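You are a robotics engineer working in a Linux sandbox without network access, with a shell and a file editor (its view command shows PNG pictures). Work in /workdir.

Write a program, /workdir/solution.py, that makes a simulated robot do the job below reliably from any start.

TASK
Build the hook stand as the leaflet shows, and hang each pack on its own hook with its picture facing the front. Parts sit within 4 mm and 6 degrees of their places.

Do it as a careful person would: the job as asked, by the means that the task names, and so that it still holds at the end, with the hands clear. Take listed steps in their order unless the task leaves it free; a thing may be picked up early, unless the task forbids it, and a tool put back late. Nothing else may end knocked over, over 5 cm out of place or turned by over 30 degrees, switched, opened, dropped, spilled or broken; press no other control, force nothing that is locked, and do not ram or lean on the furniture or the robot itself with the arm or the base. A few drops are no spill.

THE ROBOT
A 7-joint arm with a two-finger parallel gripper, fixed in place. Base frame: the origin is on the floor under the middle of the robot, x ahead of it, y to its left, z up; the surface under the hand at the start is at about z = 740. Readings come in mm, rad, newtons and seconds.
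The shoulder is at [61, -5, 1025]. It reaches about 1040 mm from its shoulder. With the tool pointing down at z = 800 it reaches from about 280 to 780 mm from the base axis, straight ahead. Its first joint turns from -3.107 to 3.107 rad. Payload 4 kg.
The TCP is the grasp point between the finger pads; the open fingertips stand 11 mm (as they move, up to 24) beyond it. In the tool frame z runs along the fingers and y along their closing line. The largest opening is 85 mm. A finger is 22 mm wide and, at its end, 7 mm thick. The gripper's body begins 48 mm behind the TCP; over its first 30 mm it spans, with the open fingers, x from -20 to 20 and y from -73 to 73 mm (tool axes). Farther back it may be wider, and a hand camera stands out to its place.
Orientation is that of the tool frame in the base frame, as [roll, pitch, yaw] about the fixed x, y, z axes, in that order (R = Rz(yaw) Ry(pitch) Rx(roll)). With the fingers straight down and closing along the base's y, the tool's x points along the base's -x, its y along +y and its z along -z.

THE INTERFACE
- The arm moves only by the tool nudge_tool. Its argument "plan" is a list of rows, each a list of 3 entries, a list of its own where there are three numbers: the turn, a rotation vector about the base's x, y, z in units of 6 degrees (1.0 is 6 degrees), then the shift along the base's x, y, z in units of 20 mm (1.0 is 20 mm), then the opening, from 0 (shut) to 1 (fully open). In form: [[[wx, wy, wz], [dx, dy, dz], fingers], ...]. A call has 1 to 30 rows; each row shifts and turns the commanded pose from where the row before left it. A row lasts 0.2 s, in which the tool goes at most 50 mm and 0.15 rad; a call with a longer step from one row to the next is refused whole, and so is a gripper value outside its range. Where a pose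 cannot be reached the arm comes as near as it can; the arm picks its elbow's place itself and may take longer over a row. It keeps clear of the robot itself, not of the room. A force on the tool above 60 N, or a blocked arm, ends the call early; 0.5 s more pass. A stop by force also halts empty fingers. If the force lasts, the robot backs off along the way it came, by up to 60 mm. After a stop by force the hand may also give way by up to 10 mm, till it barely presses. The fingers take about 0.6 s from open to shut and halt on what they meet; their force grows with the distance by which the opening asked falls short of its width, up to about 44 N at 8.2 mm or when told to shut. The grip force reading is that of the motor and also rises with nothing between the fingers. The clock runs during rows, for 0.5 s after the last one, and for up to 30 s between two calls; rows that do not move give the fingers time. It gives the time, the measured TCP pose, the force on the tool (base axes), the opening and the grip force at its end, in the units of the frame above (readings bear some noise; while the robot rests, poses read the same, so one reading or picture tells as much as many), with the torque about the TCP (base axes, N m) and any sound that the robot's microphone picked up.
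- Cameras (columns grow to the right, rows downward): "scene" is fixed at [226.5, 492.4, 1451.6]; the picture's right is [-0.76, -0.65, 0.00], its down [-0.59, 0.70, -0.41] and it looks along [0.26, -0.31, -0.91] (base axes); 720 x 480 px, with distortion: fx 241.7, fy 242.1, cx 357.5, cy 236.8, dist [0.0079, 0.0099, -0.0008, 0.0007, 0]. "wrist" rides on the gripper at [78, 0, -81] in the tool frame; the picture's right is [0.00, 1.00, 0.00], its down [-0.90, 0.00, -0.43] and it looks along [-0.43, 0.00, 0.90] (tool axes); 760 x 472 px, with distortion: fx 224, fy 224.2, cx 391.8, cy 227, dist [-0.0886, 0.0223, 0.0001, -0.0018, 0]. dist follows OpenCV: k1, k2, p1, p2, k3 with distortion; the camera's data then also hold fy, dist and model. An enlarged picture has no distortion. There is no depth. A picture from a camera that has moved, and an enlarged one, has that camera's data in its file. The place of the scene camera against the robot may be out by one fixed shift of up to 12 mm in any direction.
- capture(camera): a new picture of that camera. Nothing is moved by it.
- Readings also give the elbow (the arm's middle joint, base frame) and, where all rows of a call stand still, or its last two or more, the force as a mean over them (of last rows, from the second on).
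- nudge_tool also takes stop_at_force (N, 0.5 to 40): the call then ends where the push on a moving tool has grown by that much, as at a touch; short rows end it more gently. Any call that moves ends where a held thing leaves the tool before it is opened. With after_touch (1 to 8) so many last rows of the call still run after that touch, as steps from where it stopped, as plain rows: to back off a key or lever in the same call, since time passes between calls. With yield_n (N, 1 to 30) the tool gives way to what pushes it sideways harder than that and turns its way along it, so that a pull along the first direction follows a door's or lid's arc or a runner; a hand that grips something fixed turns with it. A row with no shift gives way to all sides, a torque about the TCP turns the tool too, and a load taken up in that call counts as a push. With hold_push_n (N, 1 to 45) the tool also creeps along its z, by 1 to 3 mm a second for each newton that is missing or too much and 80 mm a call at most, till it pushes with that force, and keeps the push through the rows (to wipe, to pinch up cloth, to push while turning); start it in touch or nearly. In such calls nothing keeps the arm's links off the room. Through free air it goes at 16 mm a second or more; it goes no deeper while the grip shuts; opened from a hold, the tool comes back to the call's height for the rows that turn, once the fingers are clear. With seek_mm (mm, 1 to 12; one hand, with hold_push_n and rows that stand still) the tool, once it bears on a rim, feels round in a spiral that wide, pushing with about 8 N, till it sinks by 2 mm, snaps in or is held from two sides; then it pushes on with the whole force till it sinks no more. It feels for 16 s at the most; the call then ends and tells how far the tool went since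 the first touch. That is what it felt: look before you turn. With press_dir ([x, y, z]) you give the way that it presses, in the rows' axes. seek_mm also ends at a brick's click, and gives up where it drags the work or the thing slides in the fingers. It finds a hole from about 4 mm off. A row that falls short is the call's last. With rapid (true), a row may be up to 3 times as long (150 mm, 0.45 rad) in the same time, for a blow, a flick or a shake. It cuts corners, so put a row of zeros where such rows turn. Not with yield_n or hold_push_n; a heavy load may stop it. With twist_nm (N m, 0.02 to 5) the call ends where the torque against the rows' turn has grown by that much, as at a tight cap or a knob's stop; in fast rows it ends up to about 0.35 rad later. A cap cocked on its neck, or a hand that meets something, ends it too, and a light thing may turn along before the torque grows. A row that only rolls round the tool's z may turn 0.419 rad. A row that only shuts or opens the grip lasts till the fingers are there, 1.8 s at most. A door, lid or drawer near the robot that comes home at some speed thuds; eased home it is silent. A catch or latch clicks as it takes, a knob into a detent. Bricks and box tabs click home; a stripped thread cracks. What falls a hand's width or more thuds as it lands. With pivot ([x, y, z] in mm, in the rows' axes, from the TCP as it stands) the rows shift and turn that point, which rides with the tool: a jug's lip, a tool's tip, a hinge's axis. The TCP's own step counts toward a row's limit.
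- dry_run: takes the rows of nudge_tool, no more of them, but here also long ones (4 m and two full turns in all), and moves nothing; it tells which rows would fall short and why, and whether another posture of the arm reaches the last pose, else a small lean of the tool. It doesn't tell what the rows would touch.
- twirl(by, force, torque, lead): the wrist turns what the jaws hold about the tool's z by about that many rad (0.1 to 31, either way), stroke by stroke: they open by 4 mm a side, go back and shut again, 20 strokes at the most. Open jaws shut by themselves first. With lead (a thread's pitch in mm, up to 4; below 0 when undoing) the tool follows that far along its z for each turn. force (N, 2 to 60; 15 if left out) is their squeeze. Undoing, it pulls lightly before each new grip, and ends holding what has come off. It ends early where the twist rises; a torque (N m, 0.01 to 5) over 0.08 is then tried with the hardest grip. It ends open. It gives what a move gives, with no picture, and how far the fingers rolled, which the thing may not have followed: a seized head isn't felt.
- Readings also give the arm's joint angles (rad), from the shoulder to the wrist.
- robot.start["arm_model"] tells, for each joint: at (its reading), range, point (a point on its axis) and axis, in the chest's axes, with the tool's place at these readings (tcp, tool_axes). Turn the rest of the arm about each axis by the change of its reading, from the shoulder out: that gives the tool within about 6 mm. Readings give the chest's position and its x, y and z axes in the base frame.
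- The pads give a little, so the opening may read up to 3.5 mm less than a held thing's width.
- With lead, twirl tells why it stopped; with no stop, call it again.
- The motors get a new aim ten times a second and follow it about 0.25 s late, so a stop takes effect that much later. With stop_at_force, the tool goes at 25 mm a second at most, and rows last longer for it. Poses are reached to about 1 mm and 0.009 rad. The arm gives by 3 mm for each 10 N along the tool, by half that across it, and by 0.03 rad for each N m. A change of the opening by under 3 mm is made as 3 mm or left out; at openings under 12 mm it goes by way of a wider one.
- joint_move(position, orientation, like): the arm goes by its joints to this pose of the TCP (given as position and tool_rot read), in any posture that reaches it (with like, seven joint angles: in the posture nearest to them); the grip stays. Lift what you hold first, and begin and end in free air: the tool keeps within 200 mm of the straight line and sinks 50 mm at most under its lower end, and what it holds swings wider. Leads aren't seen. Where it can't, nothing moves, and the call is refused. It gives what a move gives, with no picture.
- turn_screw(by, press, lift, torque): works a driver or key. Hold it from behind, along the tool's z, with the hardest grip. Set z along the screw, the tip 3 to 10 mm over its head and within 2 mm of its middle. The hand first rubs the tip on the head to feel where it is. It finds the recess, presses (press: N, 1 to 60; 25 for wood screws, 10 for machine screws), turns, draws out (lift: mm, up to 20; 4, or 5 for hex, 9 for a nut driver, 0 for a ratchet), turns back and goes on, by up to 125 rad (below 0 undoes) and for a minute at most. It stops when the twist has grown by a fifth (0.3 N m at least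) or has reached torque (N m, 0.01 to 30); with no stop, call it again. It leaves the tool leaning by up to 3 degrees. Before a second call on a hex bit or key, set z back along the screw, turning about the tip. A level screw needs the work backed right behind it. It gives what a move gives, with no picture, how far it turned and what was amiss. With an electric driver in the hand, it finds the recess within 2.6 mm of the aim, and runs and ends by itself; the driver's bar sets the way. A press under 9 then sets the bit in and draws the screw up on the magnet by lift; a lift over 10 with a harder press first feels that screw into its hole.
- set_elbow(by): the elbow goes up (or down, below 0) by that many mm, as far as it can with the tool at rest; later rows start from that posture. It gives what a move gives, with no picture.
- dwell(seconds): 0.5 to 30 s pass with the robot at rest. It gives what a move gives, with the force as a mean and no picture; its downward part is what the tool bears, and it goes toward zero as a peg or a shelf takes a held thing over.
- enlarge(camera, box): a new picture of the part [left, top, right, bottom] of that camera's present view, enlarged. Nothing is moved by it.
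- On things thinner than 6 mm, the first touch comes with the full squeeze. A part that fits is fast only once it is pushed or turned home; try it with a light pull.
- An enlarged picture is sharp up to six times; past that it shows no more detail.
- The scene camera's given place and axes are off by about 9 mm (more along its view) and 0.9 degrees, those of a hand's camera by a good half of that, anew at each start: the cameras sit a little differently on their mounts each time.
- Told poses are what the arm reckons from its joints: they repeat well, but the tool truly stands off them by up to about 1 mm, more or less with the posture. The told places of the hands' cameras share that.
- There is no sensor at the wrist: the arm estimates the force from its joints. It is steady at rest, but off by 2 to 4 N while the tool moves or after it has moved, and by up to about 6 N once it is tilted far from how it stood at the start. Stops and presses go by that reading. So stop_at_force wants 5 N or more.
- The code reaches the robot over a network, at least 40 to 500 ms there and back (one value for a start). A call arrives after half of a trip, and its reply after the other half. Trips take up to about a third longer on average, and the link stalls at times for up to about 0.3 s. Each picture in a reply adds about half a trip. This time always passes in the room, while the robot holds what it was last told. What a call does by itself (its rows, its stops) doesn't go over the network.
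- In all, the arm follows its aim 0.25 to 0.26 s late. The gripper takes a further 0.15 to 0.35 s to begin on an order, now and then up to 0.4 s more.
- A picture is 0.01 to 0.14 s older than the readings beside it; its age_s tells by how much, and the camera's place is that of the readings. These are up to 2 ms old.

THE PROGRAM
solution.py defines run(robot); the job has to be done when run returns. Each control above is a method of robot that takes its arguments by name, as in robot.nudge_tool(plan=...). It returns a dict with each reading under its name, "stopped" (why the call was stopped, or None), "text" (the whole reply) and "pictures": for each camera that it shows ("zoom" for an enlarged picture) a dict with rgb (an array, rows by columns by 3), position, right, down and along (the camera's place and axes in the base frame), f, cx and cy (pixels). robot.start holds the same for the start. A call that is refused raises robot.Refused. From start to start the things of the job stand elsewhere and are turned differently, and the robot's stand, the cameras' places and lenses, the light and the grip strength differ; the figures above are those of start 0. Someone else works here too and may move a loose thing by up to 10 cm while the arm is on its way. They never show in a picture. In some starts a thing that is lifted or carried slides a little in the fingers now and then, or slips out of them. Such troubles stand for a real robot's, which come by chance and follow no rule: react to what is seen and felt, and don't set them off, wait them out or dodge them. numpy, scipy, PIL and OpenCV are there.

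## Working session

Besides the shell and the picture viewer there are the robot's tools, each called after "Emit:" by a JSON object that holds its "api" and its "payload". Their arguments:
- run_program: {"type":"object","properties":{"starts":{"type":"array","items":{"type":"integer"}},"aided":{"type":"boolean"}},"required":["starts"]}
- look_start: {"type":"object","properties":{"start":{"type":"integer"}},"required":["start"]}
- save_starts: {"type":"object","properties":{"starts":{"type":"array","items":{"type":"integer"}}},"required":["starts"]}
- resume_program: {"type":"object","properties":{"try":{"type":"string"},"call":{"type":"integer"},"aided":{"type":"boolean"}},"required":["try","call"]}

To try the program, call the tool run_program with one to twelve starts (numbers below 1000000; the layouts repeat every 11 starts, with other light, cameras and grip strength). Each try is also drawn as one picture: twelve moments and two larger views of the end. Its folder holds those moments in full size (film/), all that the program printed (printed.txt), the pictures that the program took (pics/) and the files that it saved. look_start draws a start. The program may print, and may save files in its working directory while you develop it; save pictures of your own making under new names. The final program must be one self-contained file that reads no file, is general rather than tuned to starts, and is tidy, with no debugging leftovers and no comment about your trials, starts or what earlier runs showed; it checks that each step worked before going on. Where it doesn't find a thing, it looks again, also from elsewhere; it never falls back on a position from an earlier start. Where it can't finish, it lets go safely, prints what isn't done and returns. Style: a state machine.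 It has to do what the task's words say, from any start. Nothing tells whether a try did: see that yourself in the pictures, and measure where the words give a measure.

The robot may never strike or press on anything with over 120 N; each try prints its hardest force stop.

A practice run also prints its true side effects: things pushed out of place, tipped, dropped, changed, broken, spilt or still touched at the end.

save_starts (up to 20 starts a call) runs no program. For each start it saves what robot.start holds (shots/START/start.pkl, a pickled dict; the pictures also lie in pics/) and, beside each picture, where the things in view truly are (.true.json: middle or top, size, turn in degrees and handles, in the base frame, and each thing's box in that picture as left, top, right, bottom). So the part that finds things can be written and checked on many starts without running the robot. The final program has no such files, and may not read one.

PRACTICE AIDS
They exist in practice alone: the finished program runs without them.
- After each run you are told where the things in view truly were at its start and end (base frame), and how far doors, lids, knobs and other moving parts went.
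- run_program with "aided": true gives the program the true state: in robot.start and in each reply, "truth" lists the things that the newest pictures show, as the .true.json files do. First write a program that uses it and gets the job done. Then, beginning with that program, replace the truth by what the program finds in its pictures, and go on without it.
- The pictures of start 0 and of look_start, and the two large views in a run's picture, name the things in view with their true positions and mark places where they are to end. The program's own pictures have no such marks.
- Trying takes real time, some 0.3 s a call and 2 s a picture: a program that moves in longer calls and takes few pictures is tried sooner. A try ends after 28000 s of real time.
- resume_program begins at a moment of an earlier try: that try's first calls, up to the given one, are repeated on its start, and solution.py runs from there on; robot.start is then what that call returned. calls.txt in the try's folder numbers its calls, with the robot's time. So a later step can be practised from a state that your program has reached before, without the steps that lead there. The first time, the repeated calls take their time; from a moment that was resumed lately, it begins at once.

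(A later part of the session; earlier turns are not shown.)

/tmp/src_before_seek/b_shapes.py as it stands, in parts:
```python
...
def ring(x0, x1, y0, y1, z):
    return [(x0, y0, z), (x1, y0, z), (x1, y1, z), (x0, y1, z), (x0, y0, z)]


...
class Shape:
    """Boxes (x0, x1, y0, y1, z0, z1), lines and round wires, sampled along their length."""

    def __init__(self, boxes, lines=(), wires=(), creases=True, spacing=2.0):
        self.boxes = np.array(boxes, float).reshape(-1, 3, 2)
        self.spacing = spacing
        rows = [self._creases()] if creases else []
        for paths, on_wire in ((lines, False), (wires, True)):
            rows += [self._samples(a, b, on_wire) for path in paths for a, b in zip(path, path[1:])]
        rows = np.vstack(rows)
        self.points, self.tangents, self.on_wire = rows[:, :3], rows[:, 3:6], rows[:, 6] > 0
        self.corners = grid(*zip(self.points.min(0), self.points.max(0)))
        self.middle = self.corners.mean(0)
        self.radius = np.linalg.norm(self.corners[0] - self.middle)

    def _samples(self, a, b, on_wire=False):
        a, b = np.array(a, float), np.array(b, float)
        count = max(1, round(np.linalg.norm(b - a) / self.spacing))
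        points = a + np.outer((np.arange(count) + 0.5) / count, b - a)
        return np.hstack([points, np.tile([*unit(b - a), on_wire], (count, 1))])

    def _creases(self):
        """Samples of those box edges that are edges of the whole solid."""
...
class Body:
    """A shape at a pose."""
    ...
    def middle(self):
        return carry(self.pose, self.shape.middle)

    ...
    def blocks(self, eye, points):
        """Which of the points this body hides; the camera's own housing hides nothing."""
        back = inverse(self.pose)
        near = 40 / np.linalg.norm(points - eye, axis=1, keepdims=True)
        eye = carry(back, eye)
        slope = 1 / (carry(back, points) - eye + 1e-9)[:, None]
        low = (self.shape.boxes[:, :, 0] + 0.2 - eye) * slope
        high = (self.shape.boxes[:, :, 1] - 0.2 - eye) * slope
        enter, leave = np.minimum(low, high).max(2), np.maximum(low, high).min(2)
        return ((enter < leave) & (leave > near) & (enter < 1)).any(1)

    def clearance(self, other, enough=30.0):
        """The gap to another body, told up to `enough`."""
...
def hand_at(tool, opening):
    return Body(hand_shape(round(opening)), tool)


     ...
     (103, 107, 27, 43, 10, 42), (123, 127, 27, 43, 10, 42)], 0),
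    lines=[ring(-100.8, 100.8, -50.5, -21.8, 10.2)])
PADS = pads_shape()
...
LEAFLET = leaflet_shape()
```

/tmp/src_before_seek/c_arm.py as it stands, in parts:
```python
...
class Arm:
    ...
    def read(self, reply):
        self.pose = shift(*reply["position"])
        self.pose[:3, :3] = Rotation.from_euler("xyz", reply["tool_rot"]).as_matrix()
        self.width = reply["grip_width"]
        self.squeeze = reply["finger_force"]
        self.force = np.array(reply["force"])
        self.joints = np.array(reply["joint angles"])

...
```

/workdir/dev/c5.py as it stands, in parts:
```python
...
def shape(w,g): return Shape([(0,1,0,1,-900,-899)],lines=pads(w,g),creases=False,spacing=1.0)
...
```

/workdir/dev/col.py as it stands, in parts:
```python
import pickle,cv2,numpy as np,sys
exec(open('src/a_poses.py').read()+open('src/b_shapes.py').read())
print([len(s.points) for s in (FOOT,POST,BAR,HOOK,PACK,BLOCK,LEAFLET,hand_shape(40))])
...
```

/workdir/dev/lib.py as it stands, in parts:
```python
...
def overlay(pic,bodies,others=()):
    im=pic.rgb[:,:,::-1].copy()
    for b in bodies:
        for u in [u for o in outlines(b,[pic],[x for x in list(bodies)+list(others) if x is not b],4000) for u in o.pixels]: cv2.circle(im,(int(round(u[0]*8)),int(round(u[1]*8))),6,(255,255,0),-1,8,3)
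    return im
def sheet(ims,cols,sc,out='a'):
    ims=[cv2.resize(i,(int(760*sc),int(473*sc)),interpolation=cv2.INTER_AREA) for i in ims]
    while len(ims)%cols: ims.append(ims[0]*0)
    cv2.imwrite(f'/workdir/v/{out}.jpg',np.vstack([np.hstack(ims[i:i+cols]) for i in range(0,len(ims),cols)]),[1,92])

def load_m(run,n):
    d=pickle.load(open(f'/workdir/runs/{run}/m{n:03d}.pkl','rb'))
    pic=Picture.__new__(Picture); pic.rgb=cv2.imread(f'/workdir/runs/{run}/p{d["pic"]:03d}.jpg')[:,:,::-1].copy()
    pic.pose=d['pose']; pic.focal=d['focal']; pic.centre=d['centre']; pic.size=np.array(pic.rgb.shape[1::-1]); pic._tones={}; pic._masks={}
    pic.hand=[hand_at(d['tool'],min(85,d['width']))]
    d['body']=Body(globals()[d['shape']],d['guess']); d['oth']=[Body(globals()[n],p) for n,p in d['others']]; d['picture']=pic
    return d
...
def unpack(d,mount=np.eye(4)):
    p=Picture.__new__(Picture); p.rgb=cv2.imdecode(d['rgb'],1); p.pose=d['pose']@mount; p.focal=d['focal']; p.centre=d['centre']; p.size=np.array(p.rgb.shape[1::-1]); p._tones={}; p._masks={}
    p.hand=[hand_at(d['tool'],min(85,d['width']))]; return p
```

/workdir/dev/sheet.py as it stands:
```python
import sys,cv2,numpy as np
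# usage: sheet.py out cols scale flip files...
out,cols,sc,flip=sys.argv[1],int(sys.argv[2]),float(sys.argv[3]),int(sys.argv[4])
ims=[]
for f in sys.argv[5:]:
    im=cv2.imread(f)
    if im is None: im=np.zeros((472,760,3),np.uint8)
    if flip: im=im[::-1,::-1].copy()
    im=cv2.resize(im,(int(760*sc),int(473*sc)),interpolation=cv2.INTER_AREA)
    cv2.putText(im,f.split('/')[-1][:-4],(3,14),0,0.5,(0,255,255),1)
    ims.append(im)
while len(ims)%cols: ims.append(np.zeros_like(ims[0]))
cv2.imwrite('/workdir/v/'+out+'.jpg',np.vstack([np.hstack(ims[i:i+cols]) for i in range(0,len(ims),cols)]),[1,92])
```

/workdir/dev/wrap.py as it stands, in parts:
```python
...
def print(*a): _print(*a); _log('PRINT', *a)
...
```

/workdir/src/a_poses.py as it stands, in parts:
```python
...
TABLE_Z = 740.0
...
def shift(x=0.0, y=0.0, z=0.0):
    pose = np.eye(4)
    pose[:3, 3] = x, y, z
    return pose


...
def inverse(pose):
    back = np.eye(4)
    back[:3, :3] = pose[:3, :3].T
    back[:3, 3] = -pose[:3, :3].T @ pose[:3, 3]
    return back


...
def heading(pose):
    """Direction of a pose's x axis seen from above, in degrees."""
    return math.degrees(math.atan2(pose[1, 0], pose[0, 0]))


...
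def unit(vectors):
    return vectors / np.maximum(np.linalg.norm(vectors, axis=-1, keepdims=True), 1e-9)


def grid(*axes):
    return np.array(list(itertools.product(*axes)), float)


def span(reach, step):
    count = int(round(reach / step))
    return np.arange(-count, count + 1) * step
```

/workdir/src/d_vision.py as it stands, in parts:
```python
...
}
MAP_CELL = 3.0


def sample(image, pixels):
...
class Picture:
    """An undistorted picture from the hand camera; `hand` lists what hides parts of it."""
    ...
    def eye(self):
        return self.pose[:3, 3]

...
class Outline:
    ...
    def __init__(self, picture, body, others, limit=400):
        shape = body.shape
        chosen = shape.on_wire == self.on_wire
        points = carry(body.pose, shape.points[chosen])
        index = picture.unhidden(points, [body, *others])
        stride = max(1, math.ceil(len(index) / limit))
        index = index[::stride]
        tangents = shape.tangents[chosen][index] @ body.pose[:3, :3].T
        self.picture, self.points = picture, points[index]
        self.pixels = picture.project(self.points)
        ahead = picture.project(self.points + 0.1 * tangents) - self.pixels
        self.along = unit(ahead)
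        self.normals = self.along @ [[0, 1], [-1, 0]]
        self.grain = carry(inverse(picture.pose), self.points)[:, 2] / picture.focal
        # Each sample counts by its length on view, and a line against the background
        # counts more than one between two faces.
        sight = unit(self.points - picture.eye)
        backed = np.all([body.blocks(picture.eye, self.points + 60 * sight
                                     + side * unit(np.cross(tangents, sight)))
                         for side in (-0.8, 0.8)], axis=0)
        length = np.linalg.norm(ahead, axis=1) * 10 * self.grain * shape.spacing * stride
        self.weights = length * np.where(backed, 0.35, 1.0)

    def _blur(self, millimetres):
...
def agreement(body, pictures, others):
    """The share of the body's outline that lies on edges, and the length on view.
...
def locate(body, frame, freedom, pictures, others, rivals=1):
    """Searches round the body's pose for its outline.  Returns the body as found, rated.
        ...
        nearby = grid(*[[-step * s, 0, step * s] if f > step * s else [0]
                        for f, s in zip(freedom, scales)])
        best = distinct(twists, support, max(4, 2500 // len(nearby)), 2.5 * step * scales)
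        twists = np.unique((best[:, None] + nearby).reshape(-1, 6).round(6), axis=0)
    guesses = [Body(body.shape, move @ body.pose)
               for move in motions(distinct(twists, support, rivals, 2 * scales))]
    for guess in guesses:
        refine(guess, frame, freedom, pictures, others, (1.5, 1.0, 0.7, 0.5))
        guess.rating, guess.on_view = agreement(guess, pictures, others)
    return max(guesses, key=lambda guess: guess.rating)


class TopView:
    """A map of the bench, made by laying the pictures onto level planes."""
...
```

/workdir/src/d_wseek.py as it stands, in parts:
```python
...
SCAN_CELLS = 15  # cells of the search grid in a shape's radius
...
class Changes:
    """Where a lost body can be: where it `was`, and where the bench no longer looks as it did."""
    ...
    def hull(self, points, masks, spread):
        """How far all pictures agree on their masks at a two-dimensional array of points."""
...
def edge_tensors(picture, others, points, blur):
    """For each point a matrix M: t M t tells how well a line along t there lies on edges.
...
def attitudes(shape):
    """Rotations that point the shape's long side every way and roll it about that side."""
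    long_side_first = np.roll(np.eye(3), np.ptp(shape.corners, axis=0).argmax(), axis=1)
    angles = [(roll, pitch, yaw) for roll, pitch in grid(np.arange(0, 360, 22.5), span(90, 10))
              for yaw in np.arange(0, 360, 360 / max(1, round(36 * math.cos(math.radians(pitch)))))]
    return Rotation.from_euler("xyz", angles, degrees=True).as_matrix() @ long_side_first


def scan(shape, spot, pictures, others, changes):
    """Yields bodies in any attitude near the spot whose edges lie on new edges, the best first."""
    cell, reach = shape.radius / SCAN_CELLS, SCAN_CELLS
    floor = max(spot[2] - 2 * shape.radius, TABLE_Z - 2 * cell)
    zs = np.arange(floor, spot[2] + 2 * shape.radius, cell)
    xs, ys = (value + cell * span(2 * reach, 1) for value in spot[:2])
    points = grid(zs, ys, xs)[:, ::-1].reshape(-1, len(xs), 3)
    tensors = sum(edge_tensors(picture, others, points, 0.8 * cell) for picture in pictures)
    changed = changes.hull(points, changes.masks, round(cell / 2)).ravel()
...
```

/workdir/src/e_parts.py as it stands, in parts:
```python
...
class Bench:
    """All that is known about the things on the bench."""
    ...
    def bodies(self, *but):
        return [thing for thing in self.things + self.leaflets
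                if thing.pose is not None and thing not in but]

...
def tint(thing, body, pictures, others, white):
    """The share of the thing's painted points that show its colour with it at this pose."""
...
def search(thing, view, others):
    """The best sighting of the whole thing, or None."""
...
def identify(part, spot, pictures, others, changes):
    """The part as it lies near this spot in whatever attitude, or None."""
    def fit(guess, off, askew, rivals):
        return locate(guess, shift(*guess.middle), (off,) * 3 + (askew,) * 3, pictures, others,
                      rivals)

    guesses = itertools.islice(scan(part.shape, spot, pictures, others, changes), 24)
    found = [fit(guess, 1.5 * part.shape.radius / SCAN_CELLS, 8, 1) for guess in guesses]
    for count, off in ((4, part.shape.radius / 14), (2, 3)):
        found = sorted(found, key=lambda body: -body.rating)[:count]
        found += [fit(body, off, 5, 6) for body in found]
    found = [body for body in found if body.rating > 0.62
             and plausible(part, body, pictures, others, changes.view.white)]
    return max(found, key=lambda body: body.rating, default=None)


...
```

```bash
cd /workdir && cat runs/021_start8/pics/166_zoom.json; cat >> dev/lib.py <<'E'
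import json
def _told(j):
    T=shift(*j['position']); T[:3,:3]=Rotation.from_matrix(np.transpose([j['right'],j['down'],j['along']])).as_matrix(); return T
def mount_of(run):
    f=sorted(glob.glob(f'/workdir/runs/{run}/survey*.pkl'),key=lambda s:int(s.split('survey')[-1][:-4]))[0]; n=int(f.split('survey')[-1][:-4])
    p=pickle.load(open(f,'rb'))['pics'][-1]; j=json.load(open(f'/workdir/runs/{run}/pics/{n:03d}_zoom.json'))
    return inverse(_told(j))@p['pose'], inverse(p['tool'])@p['pose']
def load_pic(run,n,width=85):
    m,place=mount_of(run); j=json.load(open(f'/workdir/runs/{run}/pics/{n:03d}_zoom.json'))
    j['rgb']=cv2.imread(f'/workdir/runs/{run}/pics/{n:03d}_zoom.png')[:,:,::-1].copy(); pose=_told(j)@m
    return Picture(j,pose,[hand_at(pose@inverse(place),width)])
def load_survey(run,n):
    D=pickle.load(open(f'/workdir/runs/{run}/survey{n}.pkl','rb')); B=Bench(); names={t.name:t for t in B.things}
    for name,pose,holder,slot in D['bodies']:
        t=names[name]; t.pose=pose; t.holder=names.get(holder); t.slot=slot; t.home=t.holder is B.foot
    B.leaflets=[Body(LEAFLET,p) for p in D['leaflets']]; B.white=D['white']; B.view=TopView([unpack(p) for p in D['pics']],D['white']); B.truth=D['truth']
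    return B
E
cat > dev/a1.py <<'E'
exec(open('/workdir/dev/lib.py').read())
run='021_start8'; B=load_survey(run,162); B0=load_survey(run,16); part=B.packs[2]
P=[load_pic(run,n) for n in (166,169,172)]; spot=np.array([101.8,682.2,800.]); O=B.bodies()
ch=Changes(B.view,B0.view,B0.packs[2])
print([(getattr(o,'name','leaf'),o.middle.round()) for o in O]); print(B0.packs[2].middle, heading(B0.packs[2].pose))
print([t for t in B.truth if 'sachet' in t['name']])
g=list(itertools.islice(scan(part.shape,spot,P,O,ch),24))
for x in g[:10]:
    f=locate(x,shift(*x.middle),(6,6,6,8,8,8),P,O,1); print(x.middle.round(),x.pose[2,:3].round(2),round(f.rating,2),f.middle.round(),f.lowest, min(f.clearance(o) for o in O), tint(part,f,P,O,B.white))
f=locate(B0.packs[2],shift(*B0.packs[2].middle),(15,15,0,0,0,25),P,O,6); print(f.rating,f.middle,heading(f.pose),tint(part,f,P,O,B.white))
sheet([overlay(p,[f],O) for p in P],3,0.7)
E
python3 dev/a1.py
```

```text
cat: runs/021_start8/pics/166_zoom.json: No such file or directory
Traceback (most recent call last):
  File "/workdir/dev/a1.py", line 3, in <module>
    P=[load_pic(run,n) for n in (166,169,172)]; spot=np.array([101.8,682.2,800.]); O=B.bodies()
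       ~~~~~~~~^^^^^^^
  File "<string>", line 43, in load_pic
  File "<string>", line 40, in mount_of
FileNotFoundError: [Errno 2] No such file or directory: '/workdir/runs/021_start8/pics/016_zoom.json'
```

```bash
cd /workdir && ls runs/021_start8/pics | grep png | tr '\n' ' '; sed -n 1,20p runs/021_start8/calls.txt | cut -c1-100; sed -n 160,175p runs/021_start8/calls.txt | cut -c1-100; cat runs/021_start8/pics/005_zoom.json
```

```text
000_scene.png 000_wrist.png 005_zoom.png 007_zoom.png 010_zoom.png 012_zoom.png 015_zoom.png 017_zoom.png 020_zoom.png 023_zoom.png 024_zoom.png 029_zoom.png 033_zoom.png 036_zoom.png 037_zoom.png 041_zoom.png 045_zoom.png 047_zoom.png 048_zoom.png 054_zoom.png 059_zoom.png 062_zoom.png 063_zoom.png 067_zoom.png 070_zoom.png 073_zoom.png 075_zoom.png 080_zoom.png 084_zoom.png 086_zoom.png 087_zoom.png 091_zoom.png 095_zoom.png 097_zoom.png 100_zoom.png 104_zoom.png 108_zoom.png 110_zoom.png 113_zoom.png 115_zoom.png 116_zoom.png 119_zoom.png 123_zoom.png 125_zoom.png 128_zoom.png 132_zoom.png 136_zoom.png 138_zoom.png 139_zoom.png 142_zoom.png 146_zoom.png 148_zoom.png 150_zoom.png 155_zoom.png 158_zoom.png 160_zoom.png 161_zoom.png 165_zoom.png 168_zoom.png 172_zoom.png 176_zoom.png 179_zoom.png 181_zoom.png 185_zoom.png 190_zoom.png 192_zoom.png 194_zoom.png 198_zoom.png 202_zoom.png 205_zoom.png 208_zoom.png 210_zoom.png 212_zoom.png 215_zoom.png 219_zoom.png 222_zoom.png 225_zoom.png 227_zoom.png 229_zoom.png 232_zoom.png 235_zoom.png 239_zoom.png 242_zoom.png 244_zoom.png 246_zoom.png 249_zoom.png 252_zoom.png 256_zoom.png 259_zoom.png 261_zoom.png 263_zoom.png 266_zoom.png 269_zoom.png 271_zoom.png 276_zoom.png 280_zoom.png 282_zoom.png 283_zoom.png 286_zoom.png 290_zoom.png 292_zoom.png 294_zoom.png 298_zoom.png 302_zoom.png 305_zoom.png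 310_zoom.png 313_zoom.png 315_zoom.png 319_zoom.png 323_zoom.png 325_zoom.png 326_zoom.png 329_zoom.png 332_zoom.png 334_zoom.png 345_zoom.png 348_zoom.png 350_zoom.png 352_zoom.png 1 1.8 s nudge_tool
2 9.7 s joint_move
3 11.0 s nudge_tool
4 11.2 s enlarge
5 13.2 s nudge_tool
6 13.4 s enlarge
7 15.2 s nudge_tool
8 15.4 s enlarge
9 19.7 s nudge_tool
10 19.9 s enlarge
11 26.0 s nudge_tool
12 26.2 s enlarge
13 28.5 s nudge_tool
14 28.7 s enlarge
15 31.2 s nudge_tool
16 31.4 s enlarge
17 53.0 s nudge_tool
18 53.2 s enlarge
19 53.8 s enlarge
20 55.0 s nudge_tool
160 360.9 s enlarge
161 363.4 s nudge_tool
162 363.6 s enlarge
163 372.7 s nudge_tool
164 373.6 s nudge_tool
165 376.0 s nudge_tool
166 376.2 s enlarge
167 380.4 s nudge_tool
168 383.5 s nudge_tool
169 383.6 s enlarge
170 389.0 s nudge_tool
171 392.1 s nudge_tool
172 392.3 s enlarge
173 428.6 s nudge_tool
174 428.8 s enlarge
175 431.1 s nudge_tool
{"position": [560.3, 41.4, 1364.9], "right": [0.0851, -0.9964, -0.0082], "down": [-0.9604, -0.0843, 0.2655], "along": [-0.2652, -0.0148, -0.964], "f": 496.5, "cx": 382.1, "cy": 34.9, "age_s": 0.048}
```

```bash
cd /workdir && python3 - <<'E'
import re
s=open('dev/lib.py').read()
s=s[:s.index('def mount_of')]+'''def _zooms(run): return sorted(glob.glob(f'/workdir/runs/{run}/pics/*_zoom.json'))
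def _file(run,call):
    calls=[int(l.split()[0]) for l in open(f'/workdir/runs/{run}/calls.txt') if 'enlarge' in l]; return _zooms(run)[calls.index(call)]
def mount_of(run):
    f=sorted(glob.glob(f'/workdir/runs/{run}/survey*.pkl'),key=lambda s:int(s.split('survey')[-1][:-4]))[0]; n=int(f.split('survey')[-1][:-4])
    p=pickle.load(open(f,'rb'))['pics'][-1]; j=json.load(open(_file(run,n))); assert abs(j['f']-p['focal'])<0.1
    return inverse(_told(j))@p['pose'], inverse(p['tool'])@p['pose']
def load_pic(run,n,width=85):
    m,place=mount_of(run); f=_file(run,n); j=json.load(open(f))
    j['rgb']=cv2.imread(f[:-4]+'png')[:,:,::-1].copy(); pose=_told(j)@m
    return Picture(j,pose,[hand_at(pose@inverse(place),width)])
'''+s[s.index('def load_survey'):]
open('dev/lib.py','w').write(s)
E
grep -c enlarge runs/021_start8/calls.txt; python3 dev/a1.py
```

```text
117
[('foot', array([297., 572., 761.])), ('hook block', array([468., 382., 763.])), ('post 1', array([360., 470., 827.])), ('post 2', array([187., 622., 827.])), ('crossbar', array([274., 546., 895.])), ('hook 1', array([348., 521., 888.])), ('hook 2', array([292., 569., 888.])), ('hook 3', array([240., 615., 888.])), ('blue pack', array([137., 729., 792.])), ('green pack', array([185., 761., 792.])), ('leaf', array([448., 741., 872.]))]
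[ 98.47 687.31 792.  ] 117.13708480864673
[{'name': 'drying sachet pack', 'centre': [102.0, 686.0, 792.0], 'size': [46.0, 22.0, 104.0], 'yaw': -63.0, 'tilt': 0, 'foot_top_z': [740.0, 844.0]}]
[ 94. 682. 790.] [-0.  0. -1.] 0.4 [ 99. 684. 784.] 731.6090990540703 26.049079901625817 0.5831163194444444
[ 90. 686. 790.] [ 0. -0. -1.] 0.36 [ 92. 684. 794.] 742.1583210881545 29.945401655448492 0.6666666666666666
[ 98. 686. 794.] [-0.07  0.16 -0.98] 0.37 [102. 686. 785.] 732.8424344054081 21.18036735436364 0.6631944444444444
[ 94. 678. 794.] [-0.17  0.   -0.98] 0.34 [ 92. 684. 794.] 741.8419436589788 29.90229240339765 0.6666666666666666
[ 94. 678. 794.] [ 0.17 -0.   -0.98] 0.34 [ 92. 684. 794.] 741.8313439405148 29.895158693791917 0.6666666666666666
[ 90. 686. 794.] [-0.17  0.   -0.98] 0.31 [ 93. 681. 795.] 741.8570349982401 30.0 0.578125
[ 98. 686. 794.] [-0.12 -0.12 -0.98] 0.31 [102. 685. 789.] 736.8729181627441 19.368178409214636 0.6398654513888888
[106. 686. 790.] [-0.13  0.32 -0.94] 0.41 [104. 687. 789.] 737.0180023572542 16.486424696133753 0.6348198784722222
[ 98. 671. 794.] [ 0.34  0.   -0.94] 0.25 [100. 674. 791.] 734.070454332185 30.0 0.5304904513888888
[106. 682. 790.] [ 0.13 -0.32 -0.94] 0.35 [106. 683. 787.] 734.6114050787763 20.132439342420202 0.6770833333333334
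0.7867648688149343 [100.87 686.87 792.  ] 116.53229526237746 1.0
```

```bash
cd /workdir && python3 - <<'E'
s=open('src/d_wseek.py').read()
old=s[s.index("def scan("):]
new='''def unlike(shape, rated, apart):
    """Yields bodies at the rated poses, the best first, leaving out near neighbours."""
    given = []
    for _, pose in sorted(rated, key=lambda entry: -entry[0]):
        body = Body(shape, pose)
        if all(np.linalg.norm(body.corners - other, axis=1).max() > apart for other in given):
            given.append(body.corners)
            yield body


def scan(shape, spot, pictures, others, changes):
    """Bodies near the spot whose edges lie on new edges: in any attitude, and flat on the bench."""
    cell, reach = shape.radius / SCAN_CELLS, SCAN_CELLS
    floor = max(spot[2] - 2 * shape.radius, TABLE_Z - 2 * cell)
    zs = np.arange(floor, spot[2] + 2 * shape.radius, cell)
    xs, ys = (value + cell * span(2 * reach, 1) for value in spot[:2])
    points = grid(zs, ys, xs)[:, ::-1].reshape(-1, len(xs), 3)
    tensors = sum(edge_tensors(picture, others, points, 0.8 * cell) for picture in pictures)
    changed = changes.hull(points, changes.masks, round(cell / 2)).ravel()
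    tensors = ((tensors + 0.1 * np.eye(3)).reshape(-1, 9).T * changed).astype(np.float32, "C")
    chosen = np.linspace(0, len(shape.points) - 1, 96).astype(int)
    local, axes = shape.points[chosen] - shape.middle, np.abs(shape.tangents[chosen]).argmax(1)
    sights = unit(np.array([spot - picture.eye for picture in pictures]))
    anyhow, flat = [], []
    for rotation in attitudes(shape):
        lines = np.float32(np.einsum("ik,jk->kij", rotation, rotation).reshape(3, 9)) @ tensors
        lines = lines.reshape(3, len(zs), len(ys), len(xs))
        offsets = np.round(local @ rotation.T / cell).astype(int)
        middle = np.array([reach, reach, 2 - offsets[:, 2].min()])
        layers = len(zs) - reach - middle[2]
        if layers <= 0:
            continue
        total = sum(lines[axis, z:z + layers, y:y + 2 * reach + 1, x:x + 2 * reach + 1]
                    for axis, (x, y, z) in zip(axes.tolist(), (offsets + middle).tolist()))
        on_view = (1 - (sights @ rotation) ** 2).sum(0)[axes].sum()
        level = np.abs(rotation[2]).max() > 0.99 and floor < TABLE_Z
        for rated, sums in [(anyhow, total)] + level * [(flat, total[:1])]:
            x, y, z = middle + np.unravel_index(sums.argmax(), sums.shape)[::-1]
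            pose = shift(xs[x], ys[y], zs[z])
            pose[:3, :3] = rotation
            rated.append((sums.max() / math.sqrt(on_view), pose @ shift(*-shape.middle)))
    return [body for rated, count in ((anyhow, 20), (flat, 14))
            for body in itertools.islice(unlike(shape, rated, 4 * cell), count)]
'''
open('src/d_wseek.py','w').write(s.replace(old,new))
s=open('src/e_parts.py').read()
s=s.replace('''    guesses = itertools.islice(scan(part.shape, spot, pictures, others, changes), 24)
''','''    guesses = scan(part.shape, spot, pictures, others, changes)
''')
open('src/e_parts.py','w').write(s)
s=open('dev/a1.py').read()
s=s.replace('g[:10]','g[20:]').replace("itertools.islice(scan(part.shape,spot,P,O,ch),24)","scan(part.shape,spot,P,O,ch)")
s+='''
for calls in ((166,169,172),(181,184,187),(196,199,202)):
    P=[load_pic(run,n) for n in calls]; t0=time.time(); f=identify(part,spot,P,O,ch); print(f and (f.rating,f.middle),time.time()-t0)
'''
open('dev/a1.py','w').write(s)
E
python3 dev/a1.py | tail -18
```

```text
[('foot', array([297., 572., 761.])), ('hook block', array([468., 382., 763.])), ('post 1', array([360., 470., 827.])), ('post 2', array([187., 622., 827.])), ('crossbar', array([274., 546., 895.])), ('hook 1', array([348., 521., 888.])), ('hook 2', array([292., 569., 888.])), ('hook 3', array([240., 615., 888.])), ('blue pack', array([137., 729., 792.])), ('green pack', array([185., 761., 792.])), ('leaf', array([448., 741., 872.]))]
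[ 98.47 687.31 792.  ] 117.13708480864673
[{'name': 'drying sachet pack', 'centre': [102.0, 686.0, 792.0], 'size': [46.0, 22.0, 104.0], 'yaw': -63.0, 'tilt': 0, 'foot_top_z': [740.0, 844.0]}]Traceback (most recent call last):
  File "/workdir/dev/a1.py", line 7, in <module>
    g=list(scan(part.shape,spot,P,O,ch))
           ~~~~^^^^^^^^^^^^^^^^^^^^^^^^
  File "all", line 906, in scan
TypeError: can't multiply sequence by non-int of type 'numpy.bool'
```

```bash
cd /workdir && python3 - <<'E'
s=open('src/d_wseek.py').read()
s=s.replace('''        level = np.abs(rotation[2]).max() > 0.99 and floor < TABLE_Z
        for rated, sums in [(anyhow, total)] + level * [(flat, total[:1])]:
''','''        level = np.abs(rotation[2]).max() > 0.99 and floor < TABLE_Z
        for rated, sums in [(anyhow, total), (flat, total[:1])][:2 if level else 1]:
''')
open('src/d_wseek.py','w').write(s)
E
python3 dev/a1.py | tail -18
```

```text
[ 94. 682. 790.] [-0.  0. -1.] 0.4 [ 99. 684. 784.] 731.6090990540703 26.049079901625817 0.5831163194444444
[ 90. 686. 790.] [ 0. -0. -1.] 0.36 [ 92. 684. 794.] 742.1583210881545 29.945401655448492 0.6666666666666666
[102. 690. 790.] [0. 0. 1.] 0.77 [101. 686. 794.] 742.1335906272458 23.049686222015595 1.0
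[102. 686. 790.] [-0. -0.  1.] 0.77 [101. 686. 794.] 742.1647282541355 23.043511593654582 1.0
[102. 690. 790.] [ 0.  0. -1.] 0.3 [103. 688. 789.] 736.5039345248622 16.548162505805244 0.5
[ 71. 667. 752.] [0. 1. 0.] 0.16 [ 65. 664. 752.] 736.7075114483322 25.481854566171755 0.4737413194444444
[ 71. 667. 752.] [ 0. -1.  0.] 0.18 [ 66. 662. 756.] 742.754613768709 26.8673557174685 0.5187717013888888
[ 67. 674. 752.] [ 0. -1.  0.] 0.21 [ 70. 673. 754.] 739.40271206346 15.972947041502342 0.6355794270833334
[133. 698. 752.] [0. 1. 0.] 0.32 [140. 696. 750.] 734.9902196339168 -10.372102133883686 0.4114583333333333
[137. 698. 752.] [ 0. -1.  0.] 0.31 [140. 695. 751.] 736.0068651732087 -10.744714205038354 0.3993055555555556
[ 63. 678. 752.] [0. 1. 0.] 0.18 [ 67. 680. 754.] 740.1222553757608 14.416097985806038 0.5434027777777778
[ 79. 717. 763.] [-1. -0.  0.] 0.23 [ 83. 714. 762.] 738.7684824567821 21.83397562483997 0.5633680555555556
[ 83. 717. 763.] [1. 0. 0.] 0.25 [ 83. 714. 761.] 737.3063914396132 21.717187077768067 0.5973307291666666
[ 86. 717. 763.] [-1. -0.  0.] 0.24 [ 89. 716. 765.] 742.0441723201185 13.771760810510214 0.6671549479166666
0.7867648688149343 [100.87 686.87 792.  ] 116.53229526237746 1.0
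(np.float64(0.7684510556085022), array([101.01, 686.37, 794.37])) 34.14789628982544
(np.float64(0.8222942364696941), array([101.92, 685.99, 793.86])) 34.81123971939087
(np.float64(0.8201235529403668), array([101.95, 686.  , 793.64])) 34.49504208564758
```

```bash
cd /workdir && python3 dev/sheet.py a 2 0.95 0 runs/021_start9/m004.jpg runs/021_start7/m079.jpg runs/021_start8/m091.jpg runs/021_start3/m100.jpg; grep -h -A1 ' m4 ' runs/021_start9/log.txt; grep -h -A1 ' m79 ' runs/021_start7/log.txt;  grep -h -A1 ' m100 ' runs/021_start3/log.txt
```

```text
 m4 foot r0.57 v1292 f357 d[-0.1  0.9  0. ] [ 0. -0. -0.] at[348.3 613.6 761. ]
      err[-0.7 -0.4 -0. ] tilt 0.0/0 yaw -45/-45
 m79 foot r0.72 v646 f515 d[0.2 4.8 0. ] [ 0.   0.  -0.3] at[379.5 528.2 761. ]
      err[-1.5 -6.8  0. ] tilt 0.0/0 yaw 159/159
 m100 foot r0.80 v719 f510 d[0.5 3.9 0. ] [ 0. -0. -0.] at[447.7 495.  761. ]
      err[-3.3 -4.   0. ] tilt 0.0/0 yaw 145/145
```

View /workdir/v/a.jpg

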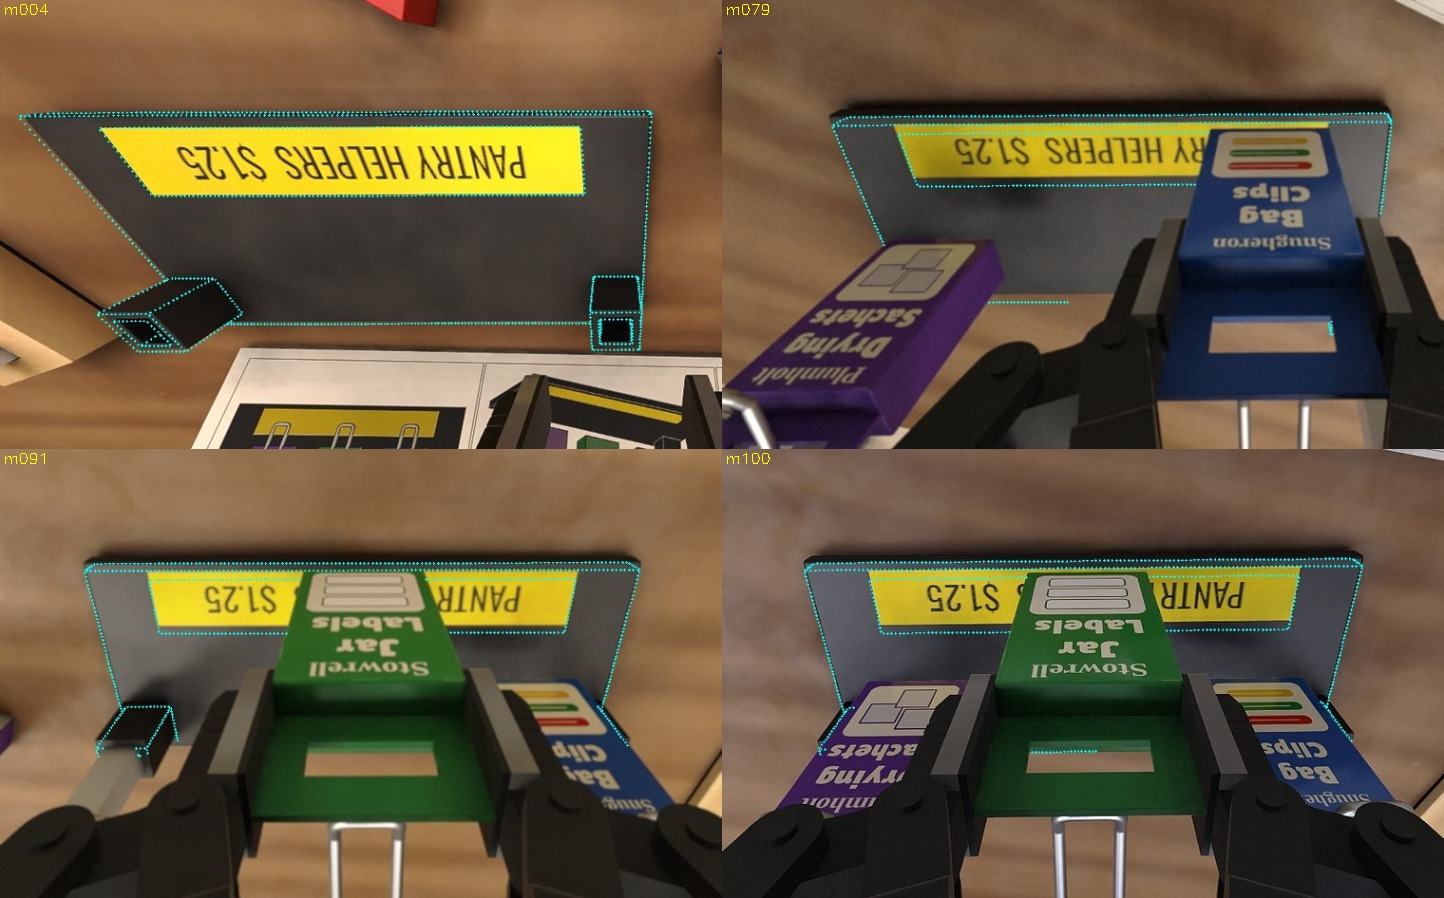

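```bash
cd /workdir && cat > dev/bench.py <<'E'
exec(open('/workdir/dev/lib.py').read())
import re,os
def cases(runs=('016','018','019','020','021')):
    out=[]
    for run in sorted(os.listdir('/workdir/runs')):
        if run[:3] not in runs or not os.path.exists(f'/workdir/runs/{run}/log.txt'): continue
        state='';k=0
        for l in open(f'/workdir/runs/{run}/log.txt'):
            if re.match('[A-Z_]+ ',l) and not l.startswith('PRINT'): state=l.split()[0];k=0
            m=re.match(r' ([mw])(\d+) (.*?) r',l)
            if m and os.path.exists(f'/workdir/runs/{run}/m{int(m[2]):03d}.pkl'):
                out.append((run,int(m[2]),m[1],m[3],state,k)); k+=1
    return out
if __name__=='__main__':
    C=cases(); print(len(C)); print(collections.Counter(c[0] for c in C))
    for c in C[::150]:
        d=pickle.load(open(f'/workdir/runs/{c[0]}/m{c[1]:03d}.pkl','rb')); print(c,list(d),d['freedom'])
E
python3 dev/bench.py
```

```text
1218
Counter({'021_start10': 151, '016_start4': 113, '016_start0': 111, '016_start6': 111, '021_start3': 107, '016_start2': 106, '021_start7': 102, '016_start7': 100, '016_start3': 96, '020_start5': 95, '021_start8': 93, '021_start9': 33})
('016_start0', 1, 'w', 'foot', 'APPROACH', 0) ['pic', 'pose', 'focal', 'centre', 'tool', 'width', 'name', 'shape', 'guess', 'found', 'rating', 'frame', 'freedom', 'white', 'truth', 'others'] [(8, 8, 0, 0, 0, 5)]
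('016_start2', 40, 'm', 'hook 3', 'INSERT', 2) ['pic', 'pose', 'focal', 'centre', 'tool', 'width', 'name', 'shape', 'guess', 'found', 'rating', 'frame', 'freedom', 'white', 'truth', 'others'] [(2, 1, 2, 0.5, 2, 0.5), (7, 1, 7, 0.5, 7, 0.5), (18, 1, 18, 0.5, 18, 0.5), (5, 1, 5, 0.5, 5, 0.5)]
('016_start3', 84, 'm', 'green pack', 'INSERT', 0) ['pic', 'pose', 'focal', 'centre', 'tool', 'width', 'name', 'shape', 'guess', 'found', 'rating', 'frame', 'freedom', 'white', 'truth', 'others'] [(2, 1, 2, 0.5, 2, 0.5), (7, 1, 7, 0.5, 7, 0.5), (18, 1, 18, 0.5, 18, 0.5), (5, 1, 5, 0.5, 5, 0.5)]
('016_start6', 25, 'w', 'blue pack', 'APPROACH', 2) ['pic', 'pose', 'focal', 'centre', 'tool', 'width', 'name', 'shape', 'guess', 'found', 'rating', 'frame', 'freedom', 'white', 'truth', 'others'] [(8, 8, 0, 0, 0, 5)]
('016_start7', 64, 'm', 'green pack', 'CHOOSE', 1) ['pic', 'pose', 'focal', 'centre', 'tool', 'width', 'name', 'shape', 'guess', 'found', 'rating', 'frame', 'freedom', 'white', 'truth', 'others'] [(8, 8, 0, 0, 0, 5), (30, 30, 0, 0, 0, 12)]
('021_start10', 20, 'm', 'post 1', 'GRIP', 0) ['pic', 'pose', 'focal', 'centre', 'tool', 'width', 'name', 'shape', 'guess', 'found', 'rating', 'frame', 'freedom', 'white', 'truth', 'others'] [(2, 1, 1, 0.5, 1, 0.5), (9, 1, 1, 0.5, 1, 0.5)]
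('021_start3', 18, 'm', 'post 1', 'INSERT', 2) ['pic', 'pose', 'focal', 'centre', 'tool', 'width', 'name', 'shape', 'guess', 'found', 'rating', 'frame', 'freedom', 'white', 'truth', 'others'] [(2, 1, 2, 0.5, 2, 0.5), (7, 1, 7, 0.5, 7, 0.5), (18, 1, 18, 0.5, 18, 0.5), (5, 1, 5, 0.5, 5, 0.5)]
('021_start7', 61, 'm', 'green pack', 'CHOOSE', 0) ['pic', 'pose', 'focal', 'centre', 'tool', 'width', 'name', 'shape', 'guess', 'found', 'rating', 'frame', 'freedom', 'white', 'truth', 'others'] [(8, 8, 0, 0, 0, 5), (30, 30, 0, 0, 0, 12)]
('021_start9', 16, 'w', 'foot', 'CARRY', 0) ['pic', 'pose', 'focal', 'centre', 'tool', 'width', 'name', 'shape', 'guess', 'found', 'rating', 'frame', 'freedom', 'white', 'truth', 'others'] [(8, 8, 0, 0, 0, 5)]
```

```bash
cd /workdir && sed -n '/ m17 /,/ m26 /p' runs/021_start9/log.txt | cut -c1-150 | head -40; python3 dev/sheet.py a 3 0.66 0 runs/021_start9/m017.jpg runs/021_start9/m019.jpg runs/021_start9/m022.jpg runs/021_start10/m087.jpg runs/021_start10/m089.jpg runs/021_start10/m090.jpg runs/021_start10/m116.jpg runs/021_start10/m118.jpg runs/021_start10/m119.jpg;  sed -n '/ m86 /,/ m93 /p' runs/021_start10/log.txt | cut -c1-150
```

```text
 m17 post 1 r0.77 v206 f684 d[-0.2 -0.3 -1.1] [ 0.5  0.2 -0. ] at[453.8 556.7 867.6]
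      err[-1.2 -0.3 -1.4] tilt 0.3/0 yaw -45/45
 m18 foot r0.73 v1079 f626 d[ 0.2  0.2 -0. ] [ 0.  -0.  -0.2] at[348.1 612.9 761. ]
      err[-0.9 -1.1 -0. ] tilt 0.0/0 yaw -45/-45
   #69 t184 nudge n3 gNone p[453.6 555.5 936.9] F[-0.1  0.7  0.4] w14.8 f42.8 dq0.08 e58 
   #70 t188 nudge n11 g14.0 p[453.5 555.6 894.3] F[-0.7  1.   5.3] w14.8 f42.5 dq0.08 e71 
 m19 post 1 r0.75 v202 f680 d[-0.   0.3 -4.2] [ 3.6  0.1 -0. ] at[454.4 556.5 821.9]
      err[-0.6 -0.5 -5.1] tilt 3.5/0 yaw -45/45
PRINT INSERT: the post 1 did not go in
   #72 t191 nudge n11 g10 p[453.4 555.3 936.7] F[-0.6  0.5 -0.6] w14.8 f42.3 dq0.08 e58 
INSERT post 1
 m20 post 1 r0.75 v218 f658 d[-0.  -0.1  0.1] [-0.2  0.   0. ] at[454.1 556.  864.4]
      err[-0.9  0.  -5.6] tilt 3.2/0 yaw -45/45
 m21 foot r0.69 v1068 f623 d[ 0.5 -0.2 -0. ] [ 0. -0. -0.] at[348.4 612.4 761. ]
      err[-0.6 -1.6 -0. ] tilt 0.0/0 yaw -45/-45
   #75 t195 nudge n3 gNone p[456.9 558.1 940.8] F[-1.  -0.1 -0.1] w14.8 f43.0 dq0.07 e36 
   #76 t197 nudge n11 g14.0 p[457.9 558.5 923.6] F[ 0.2 -1.6  1.7] w14.8 f42.8 dq0.07 e40 stopped in row 7: the force on the tool changed by as much a
 m22 post 1 r0.75 v210 f658 d[ 0.  -2.7  1.1] [-3.1 -0.   0. ] at[453.8 554.4 852.4]
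      err[-2.2 -1.6 -4.6] tilt 3.1/4 yaw -45/45
PRINT INSERT: the post 1 did not go in
   #78 t200 nudge n6 g10 p[455.8 557.3 940.9] F[-0.6 -0.6 -2.7] w14.8 f43.1 dq0.07 e37 
INSERT post 1
 m23 post 1 r0.76 v209 f688 d[-0.   0.   0.1] [-0.  0.  0.] at[451.7 553.3 869.7]
      err[-2.3 -1.7 -4.3] tilt 3.2/4 yaw -45/45
 m24 foot r0.66 v1119 f629 d[-0.6  0.5 -0. ] [-0.  -0.   0.1] at[348.3 613.2 761. ]
      err[-0.7 -0.8 -0. ] tilt 0.0/0 yaw -45/-45
   #81 t204 nudge n3 gNone p[456.1 557.4 942.1] F[ 0.6  0.5 -1.4] w14.8 f42.7 dq0.08 e54 
   #82 t207 nudge n11 g14.0 p[455.5 557.5 898. ] F[-3.   0.5 -0.2] w14.8 f42.9 dq0.07 e65 
 m25 post 1 r0.73 v209 f688 d[-0.   2.6 -1.2] [3. 0. 0.] at[455.6 558.  825.4]
      err[-0.4 -0.  -5.6] tilt 2.7/1 yaw -45/45
RELEASE post 1
   #84 t210 nudge n2 gNone p[455.9 557.3 897.7] F[-0.6  0.4  1. ] w36.8 f0.0 dq0.07 e66 
   #85 t212 nudge n10 gNone p[448.6 549.6 966.7] F[-0.3  0.1 -1.1] w36.8 f0.0 dq0.07 e53 
VERIFY post 1
 m26 post 1 r0.83 v145 f1080 d[-0.4  0.2  0.7] [-0.1 -0.1 -0. ] at[454.2 557.1 827.7]
```

View /workdir/v/a.jpg

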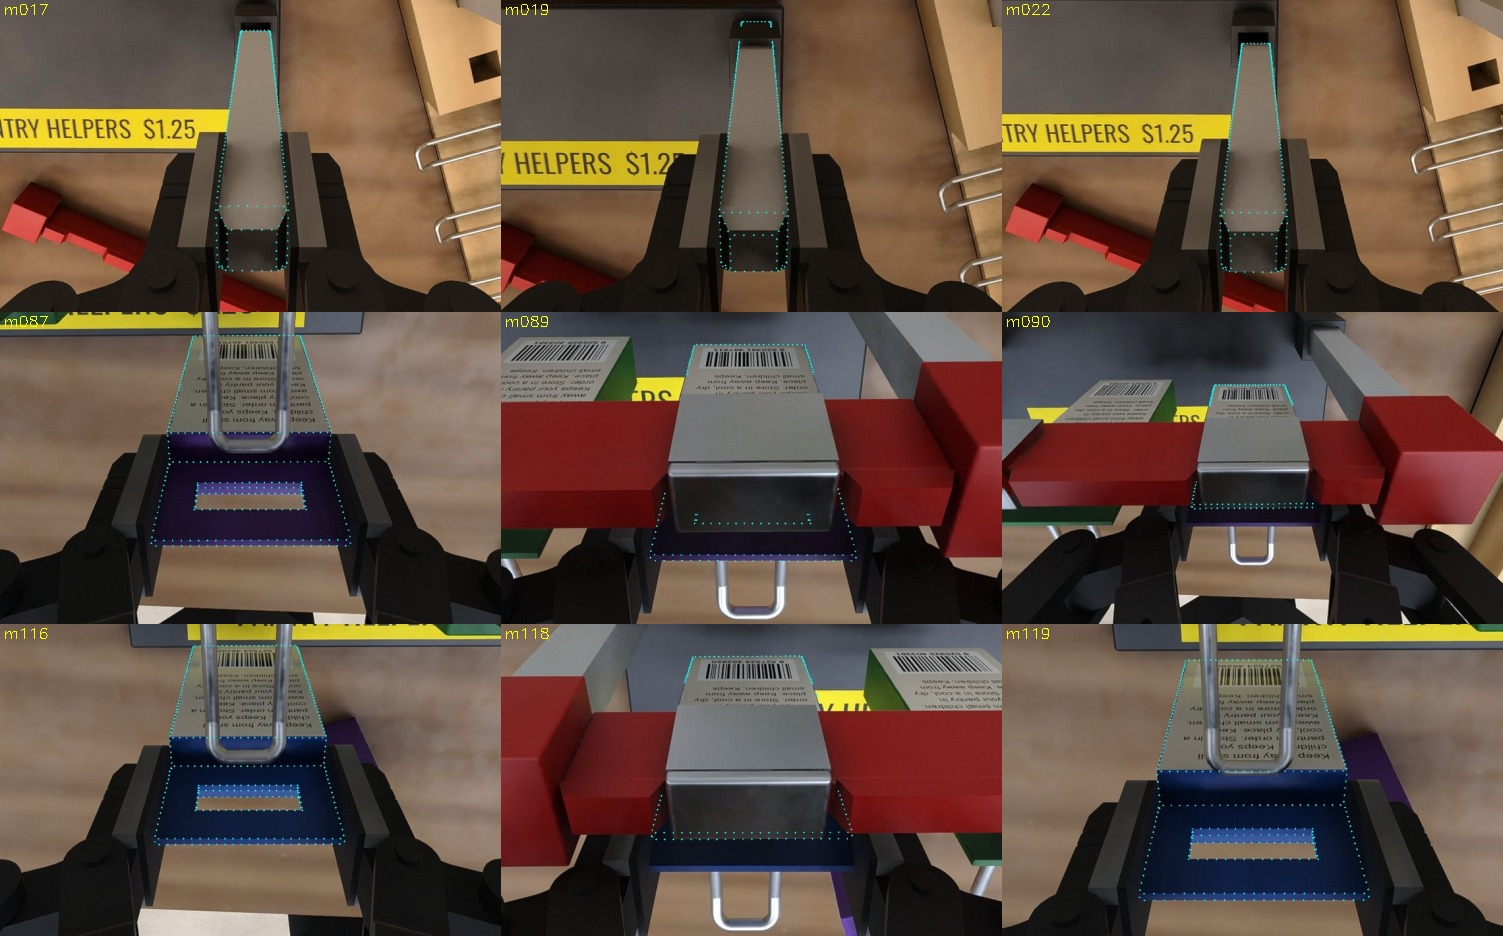

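```bash
cd /workdir && cp -r src /tmp/src_before && python3 - <<'E'
s=open('src/b_shapes.py').read()
s=s.replace('''    """Boxes (x0, x1, y0, y1, z0, z1), lines and round wires, sampled along their length."""

    def __init__(self, boxes, lines=(), wires=(), creases=True, spacing=2.0):
        self.boxes = np.array(boxes, float).reshape(-1, 3, 2)
        self.spacing = spacing
        rows = [self._creases()] if creases else []
        for paths, on_wire in ((lines, False), (wires, True)):
            rows += [self._samples(a, b, on_wire) for path in paths for a, b in zip(path, path[1:])]
        rows = np.vstack(rows)
        self.points, self.tangents, self.on_wire = rows[:, :3], rows[:, 3:6], rows[:, 6] > 0
''','''    """Boxes (x0, x1, y0, y1, z0, z1) and lines that are sampled along their length.

    A line is an edge, a round wire or the border of something printed.
    """

    EDGE, WIRE, PRINT = range(3)

    def __init__(self, boxes, lines=(), wires=(), prints=(), creases=True, spacing=2.0):
        self.boxes = np.array(boxes, float).reshape(-1, 3, 2)
        self.spacing = spacing
        rows = [self._creases()] if creases else []
        for paths, sort in ((lines, self.EDGE), (wires, self.WIRE), (prints, self.PRINT)):
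            rows += [self._samples(a, b, sort) for path in paths for a, b in zip(path, path[1:])]
        rows = np.vstack(rows)
        self.points, self.tangents = rows[:, :3], rows[:, 3:6]
        self.on_wire, self.printed = rows[:, 6] == self.WIRE, rows[:, 6] == self.PRINT
''')
s=s.replace("def _samples(self, a, b, on_wire=False):","def _samples(self, a, b, sort=EDGE):").replace("[*unit(b - a), on_wire]","[*unit(b - a), sort]")
s=s.replace("    lines=[ring(-100.8,","    prints=[ring(-100.8,")
s=s.replace("near = 40 / np","near = 15 / np").replace("(enter < leave) & (leave > near) & (enter < 1)","(near < enter) & (enter < leave) & (enter < 1)")
open('src/b_shapes.py','w').write(s)
s=open('src/d_vision.py').read()
s=s.replace('''        # Each sample counts by its length on view, and a line against the background
        # counts more than one between two faces.
''','''        # Each sample counts by its length on view.  A line against the background counts
        # more than one between two faces, and a printed one counts most.
''')
s=s.replace('''        self.weights = length * np.where(backed, 0.35, 1.0)
''','''        self.weights = length * np.select([shape.printed[chosen][index], backed], [2.5, 0.35], 1)
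''')
s=s.replace('''        guess.rating, guess.on_view = agreement(guess, pictures, others)
    return max(guesses, key=lambda guess: guess.rating)
''','''        guess.rating, guess.on_view = agreement(guess, pictures, others)
        guess.merit = (guess.rating - CHANCE_RATING) * math.sqrt(guess.on_view)
    return max(guesses, key=lambda guess: guess.merit)
''')
s=s.replace("MAP_CELL = 3.0\n","MAP_CELL = 3.0\nCHANCE_RATING = 0.35  # what an outline in a wrong place can reach\n")
open('src/d_vision.py','w').write(s)
E
cat > dev/b2.py <<'E'
# staged fits for every recorded measurement: all stages are started from the guess, so rules can be compared
exec(open('/workdir/dev/bench.py').read().split("if __name__")[0])
def stages(c):
    d=load_m(c[0],c[1]); t=d['truth']
    if t is None: return None
    out=[]; fr=d['freedom']
    if fr[0][0]==35: return None
    inhand=c[4] in('INSERT','SET_DOWN') and d['shape'] not in('FOOT',) and len(fr)==4
    for f in (fr[:3] if inhand else fr):
        b=locate(d['body'],d['frame'],f,[d['picture']],d['oth'],6)
        if inhand and f[0]==18: b=max([b,locate(b,d['frame'],fr[3],[d['picture']],d['oth'],6)],key=lambda b:b.merit)
        out.append(dict(r=b.rating,v=b.on_view,err=b.middle-t['centre'],pose=b.pose,slid=np.linalg.norm(b.corners-d['body'].corners,axis=1).max()))
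    return dict(c=c,shape=d['shape'],inhand=inhand,gerr=d['body'].middle-t['centre'],old=(d['rating'],Body(d['body'].shape,d['found']).middle-t['centre']),st=out,truth=t)
C=[c for c in cases() if (c[2]=='m' or c[3]=='foot')]
if len(sys.argv)>3: C=[c for c in C if re.search(sys.argv[3],c[3])]
k=int(sys.argv[1]); pickle.dump([r for r in map(stages,C[k::2]) if r],open(f'/tmp/b2_{sys.argv[2]}_{k}.pkl','wb'))
E
export OMP_NUM_THREADS=1; time (python3 dev/b2.py 0 all & python3 dev/b2.py 1 all; wait)
```

```text
real	5m39.467s
user	10m39.807s
sys	0m16.182s
```

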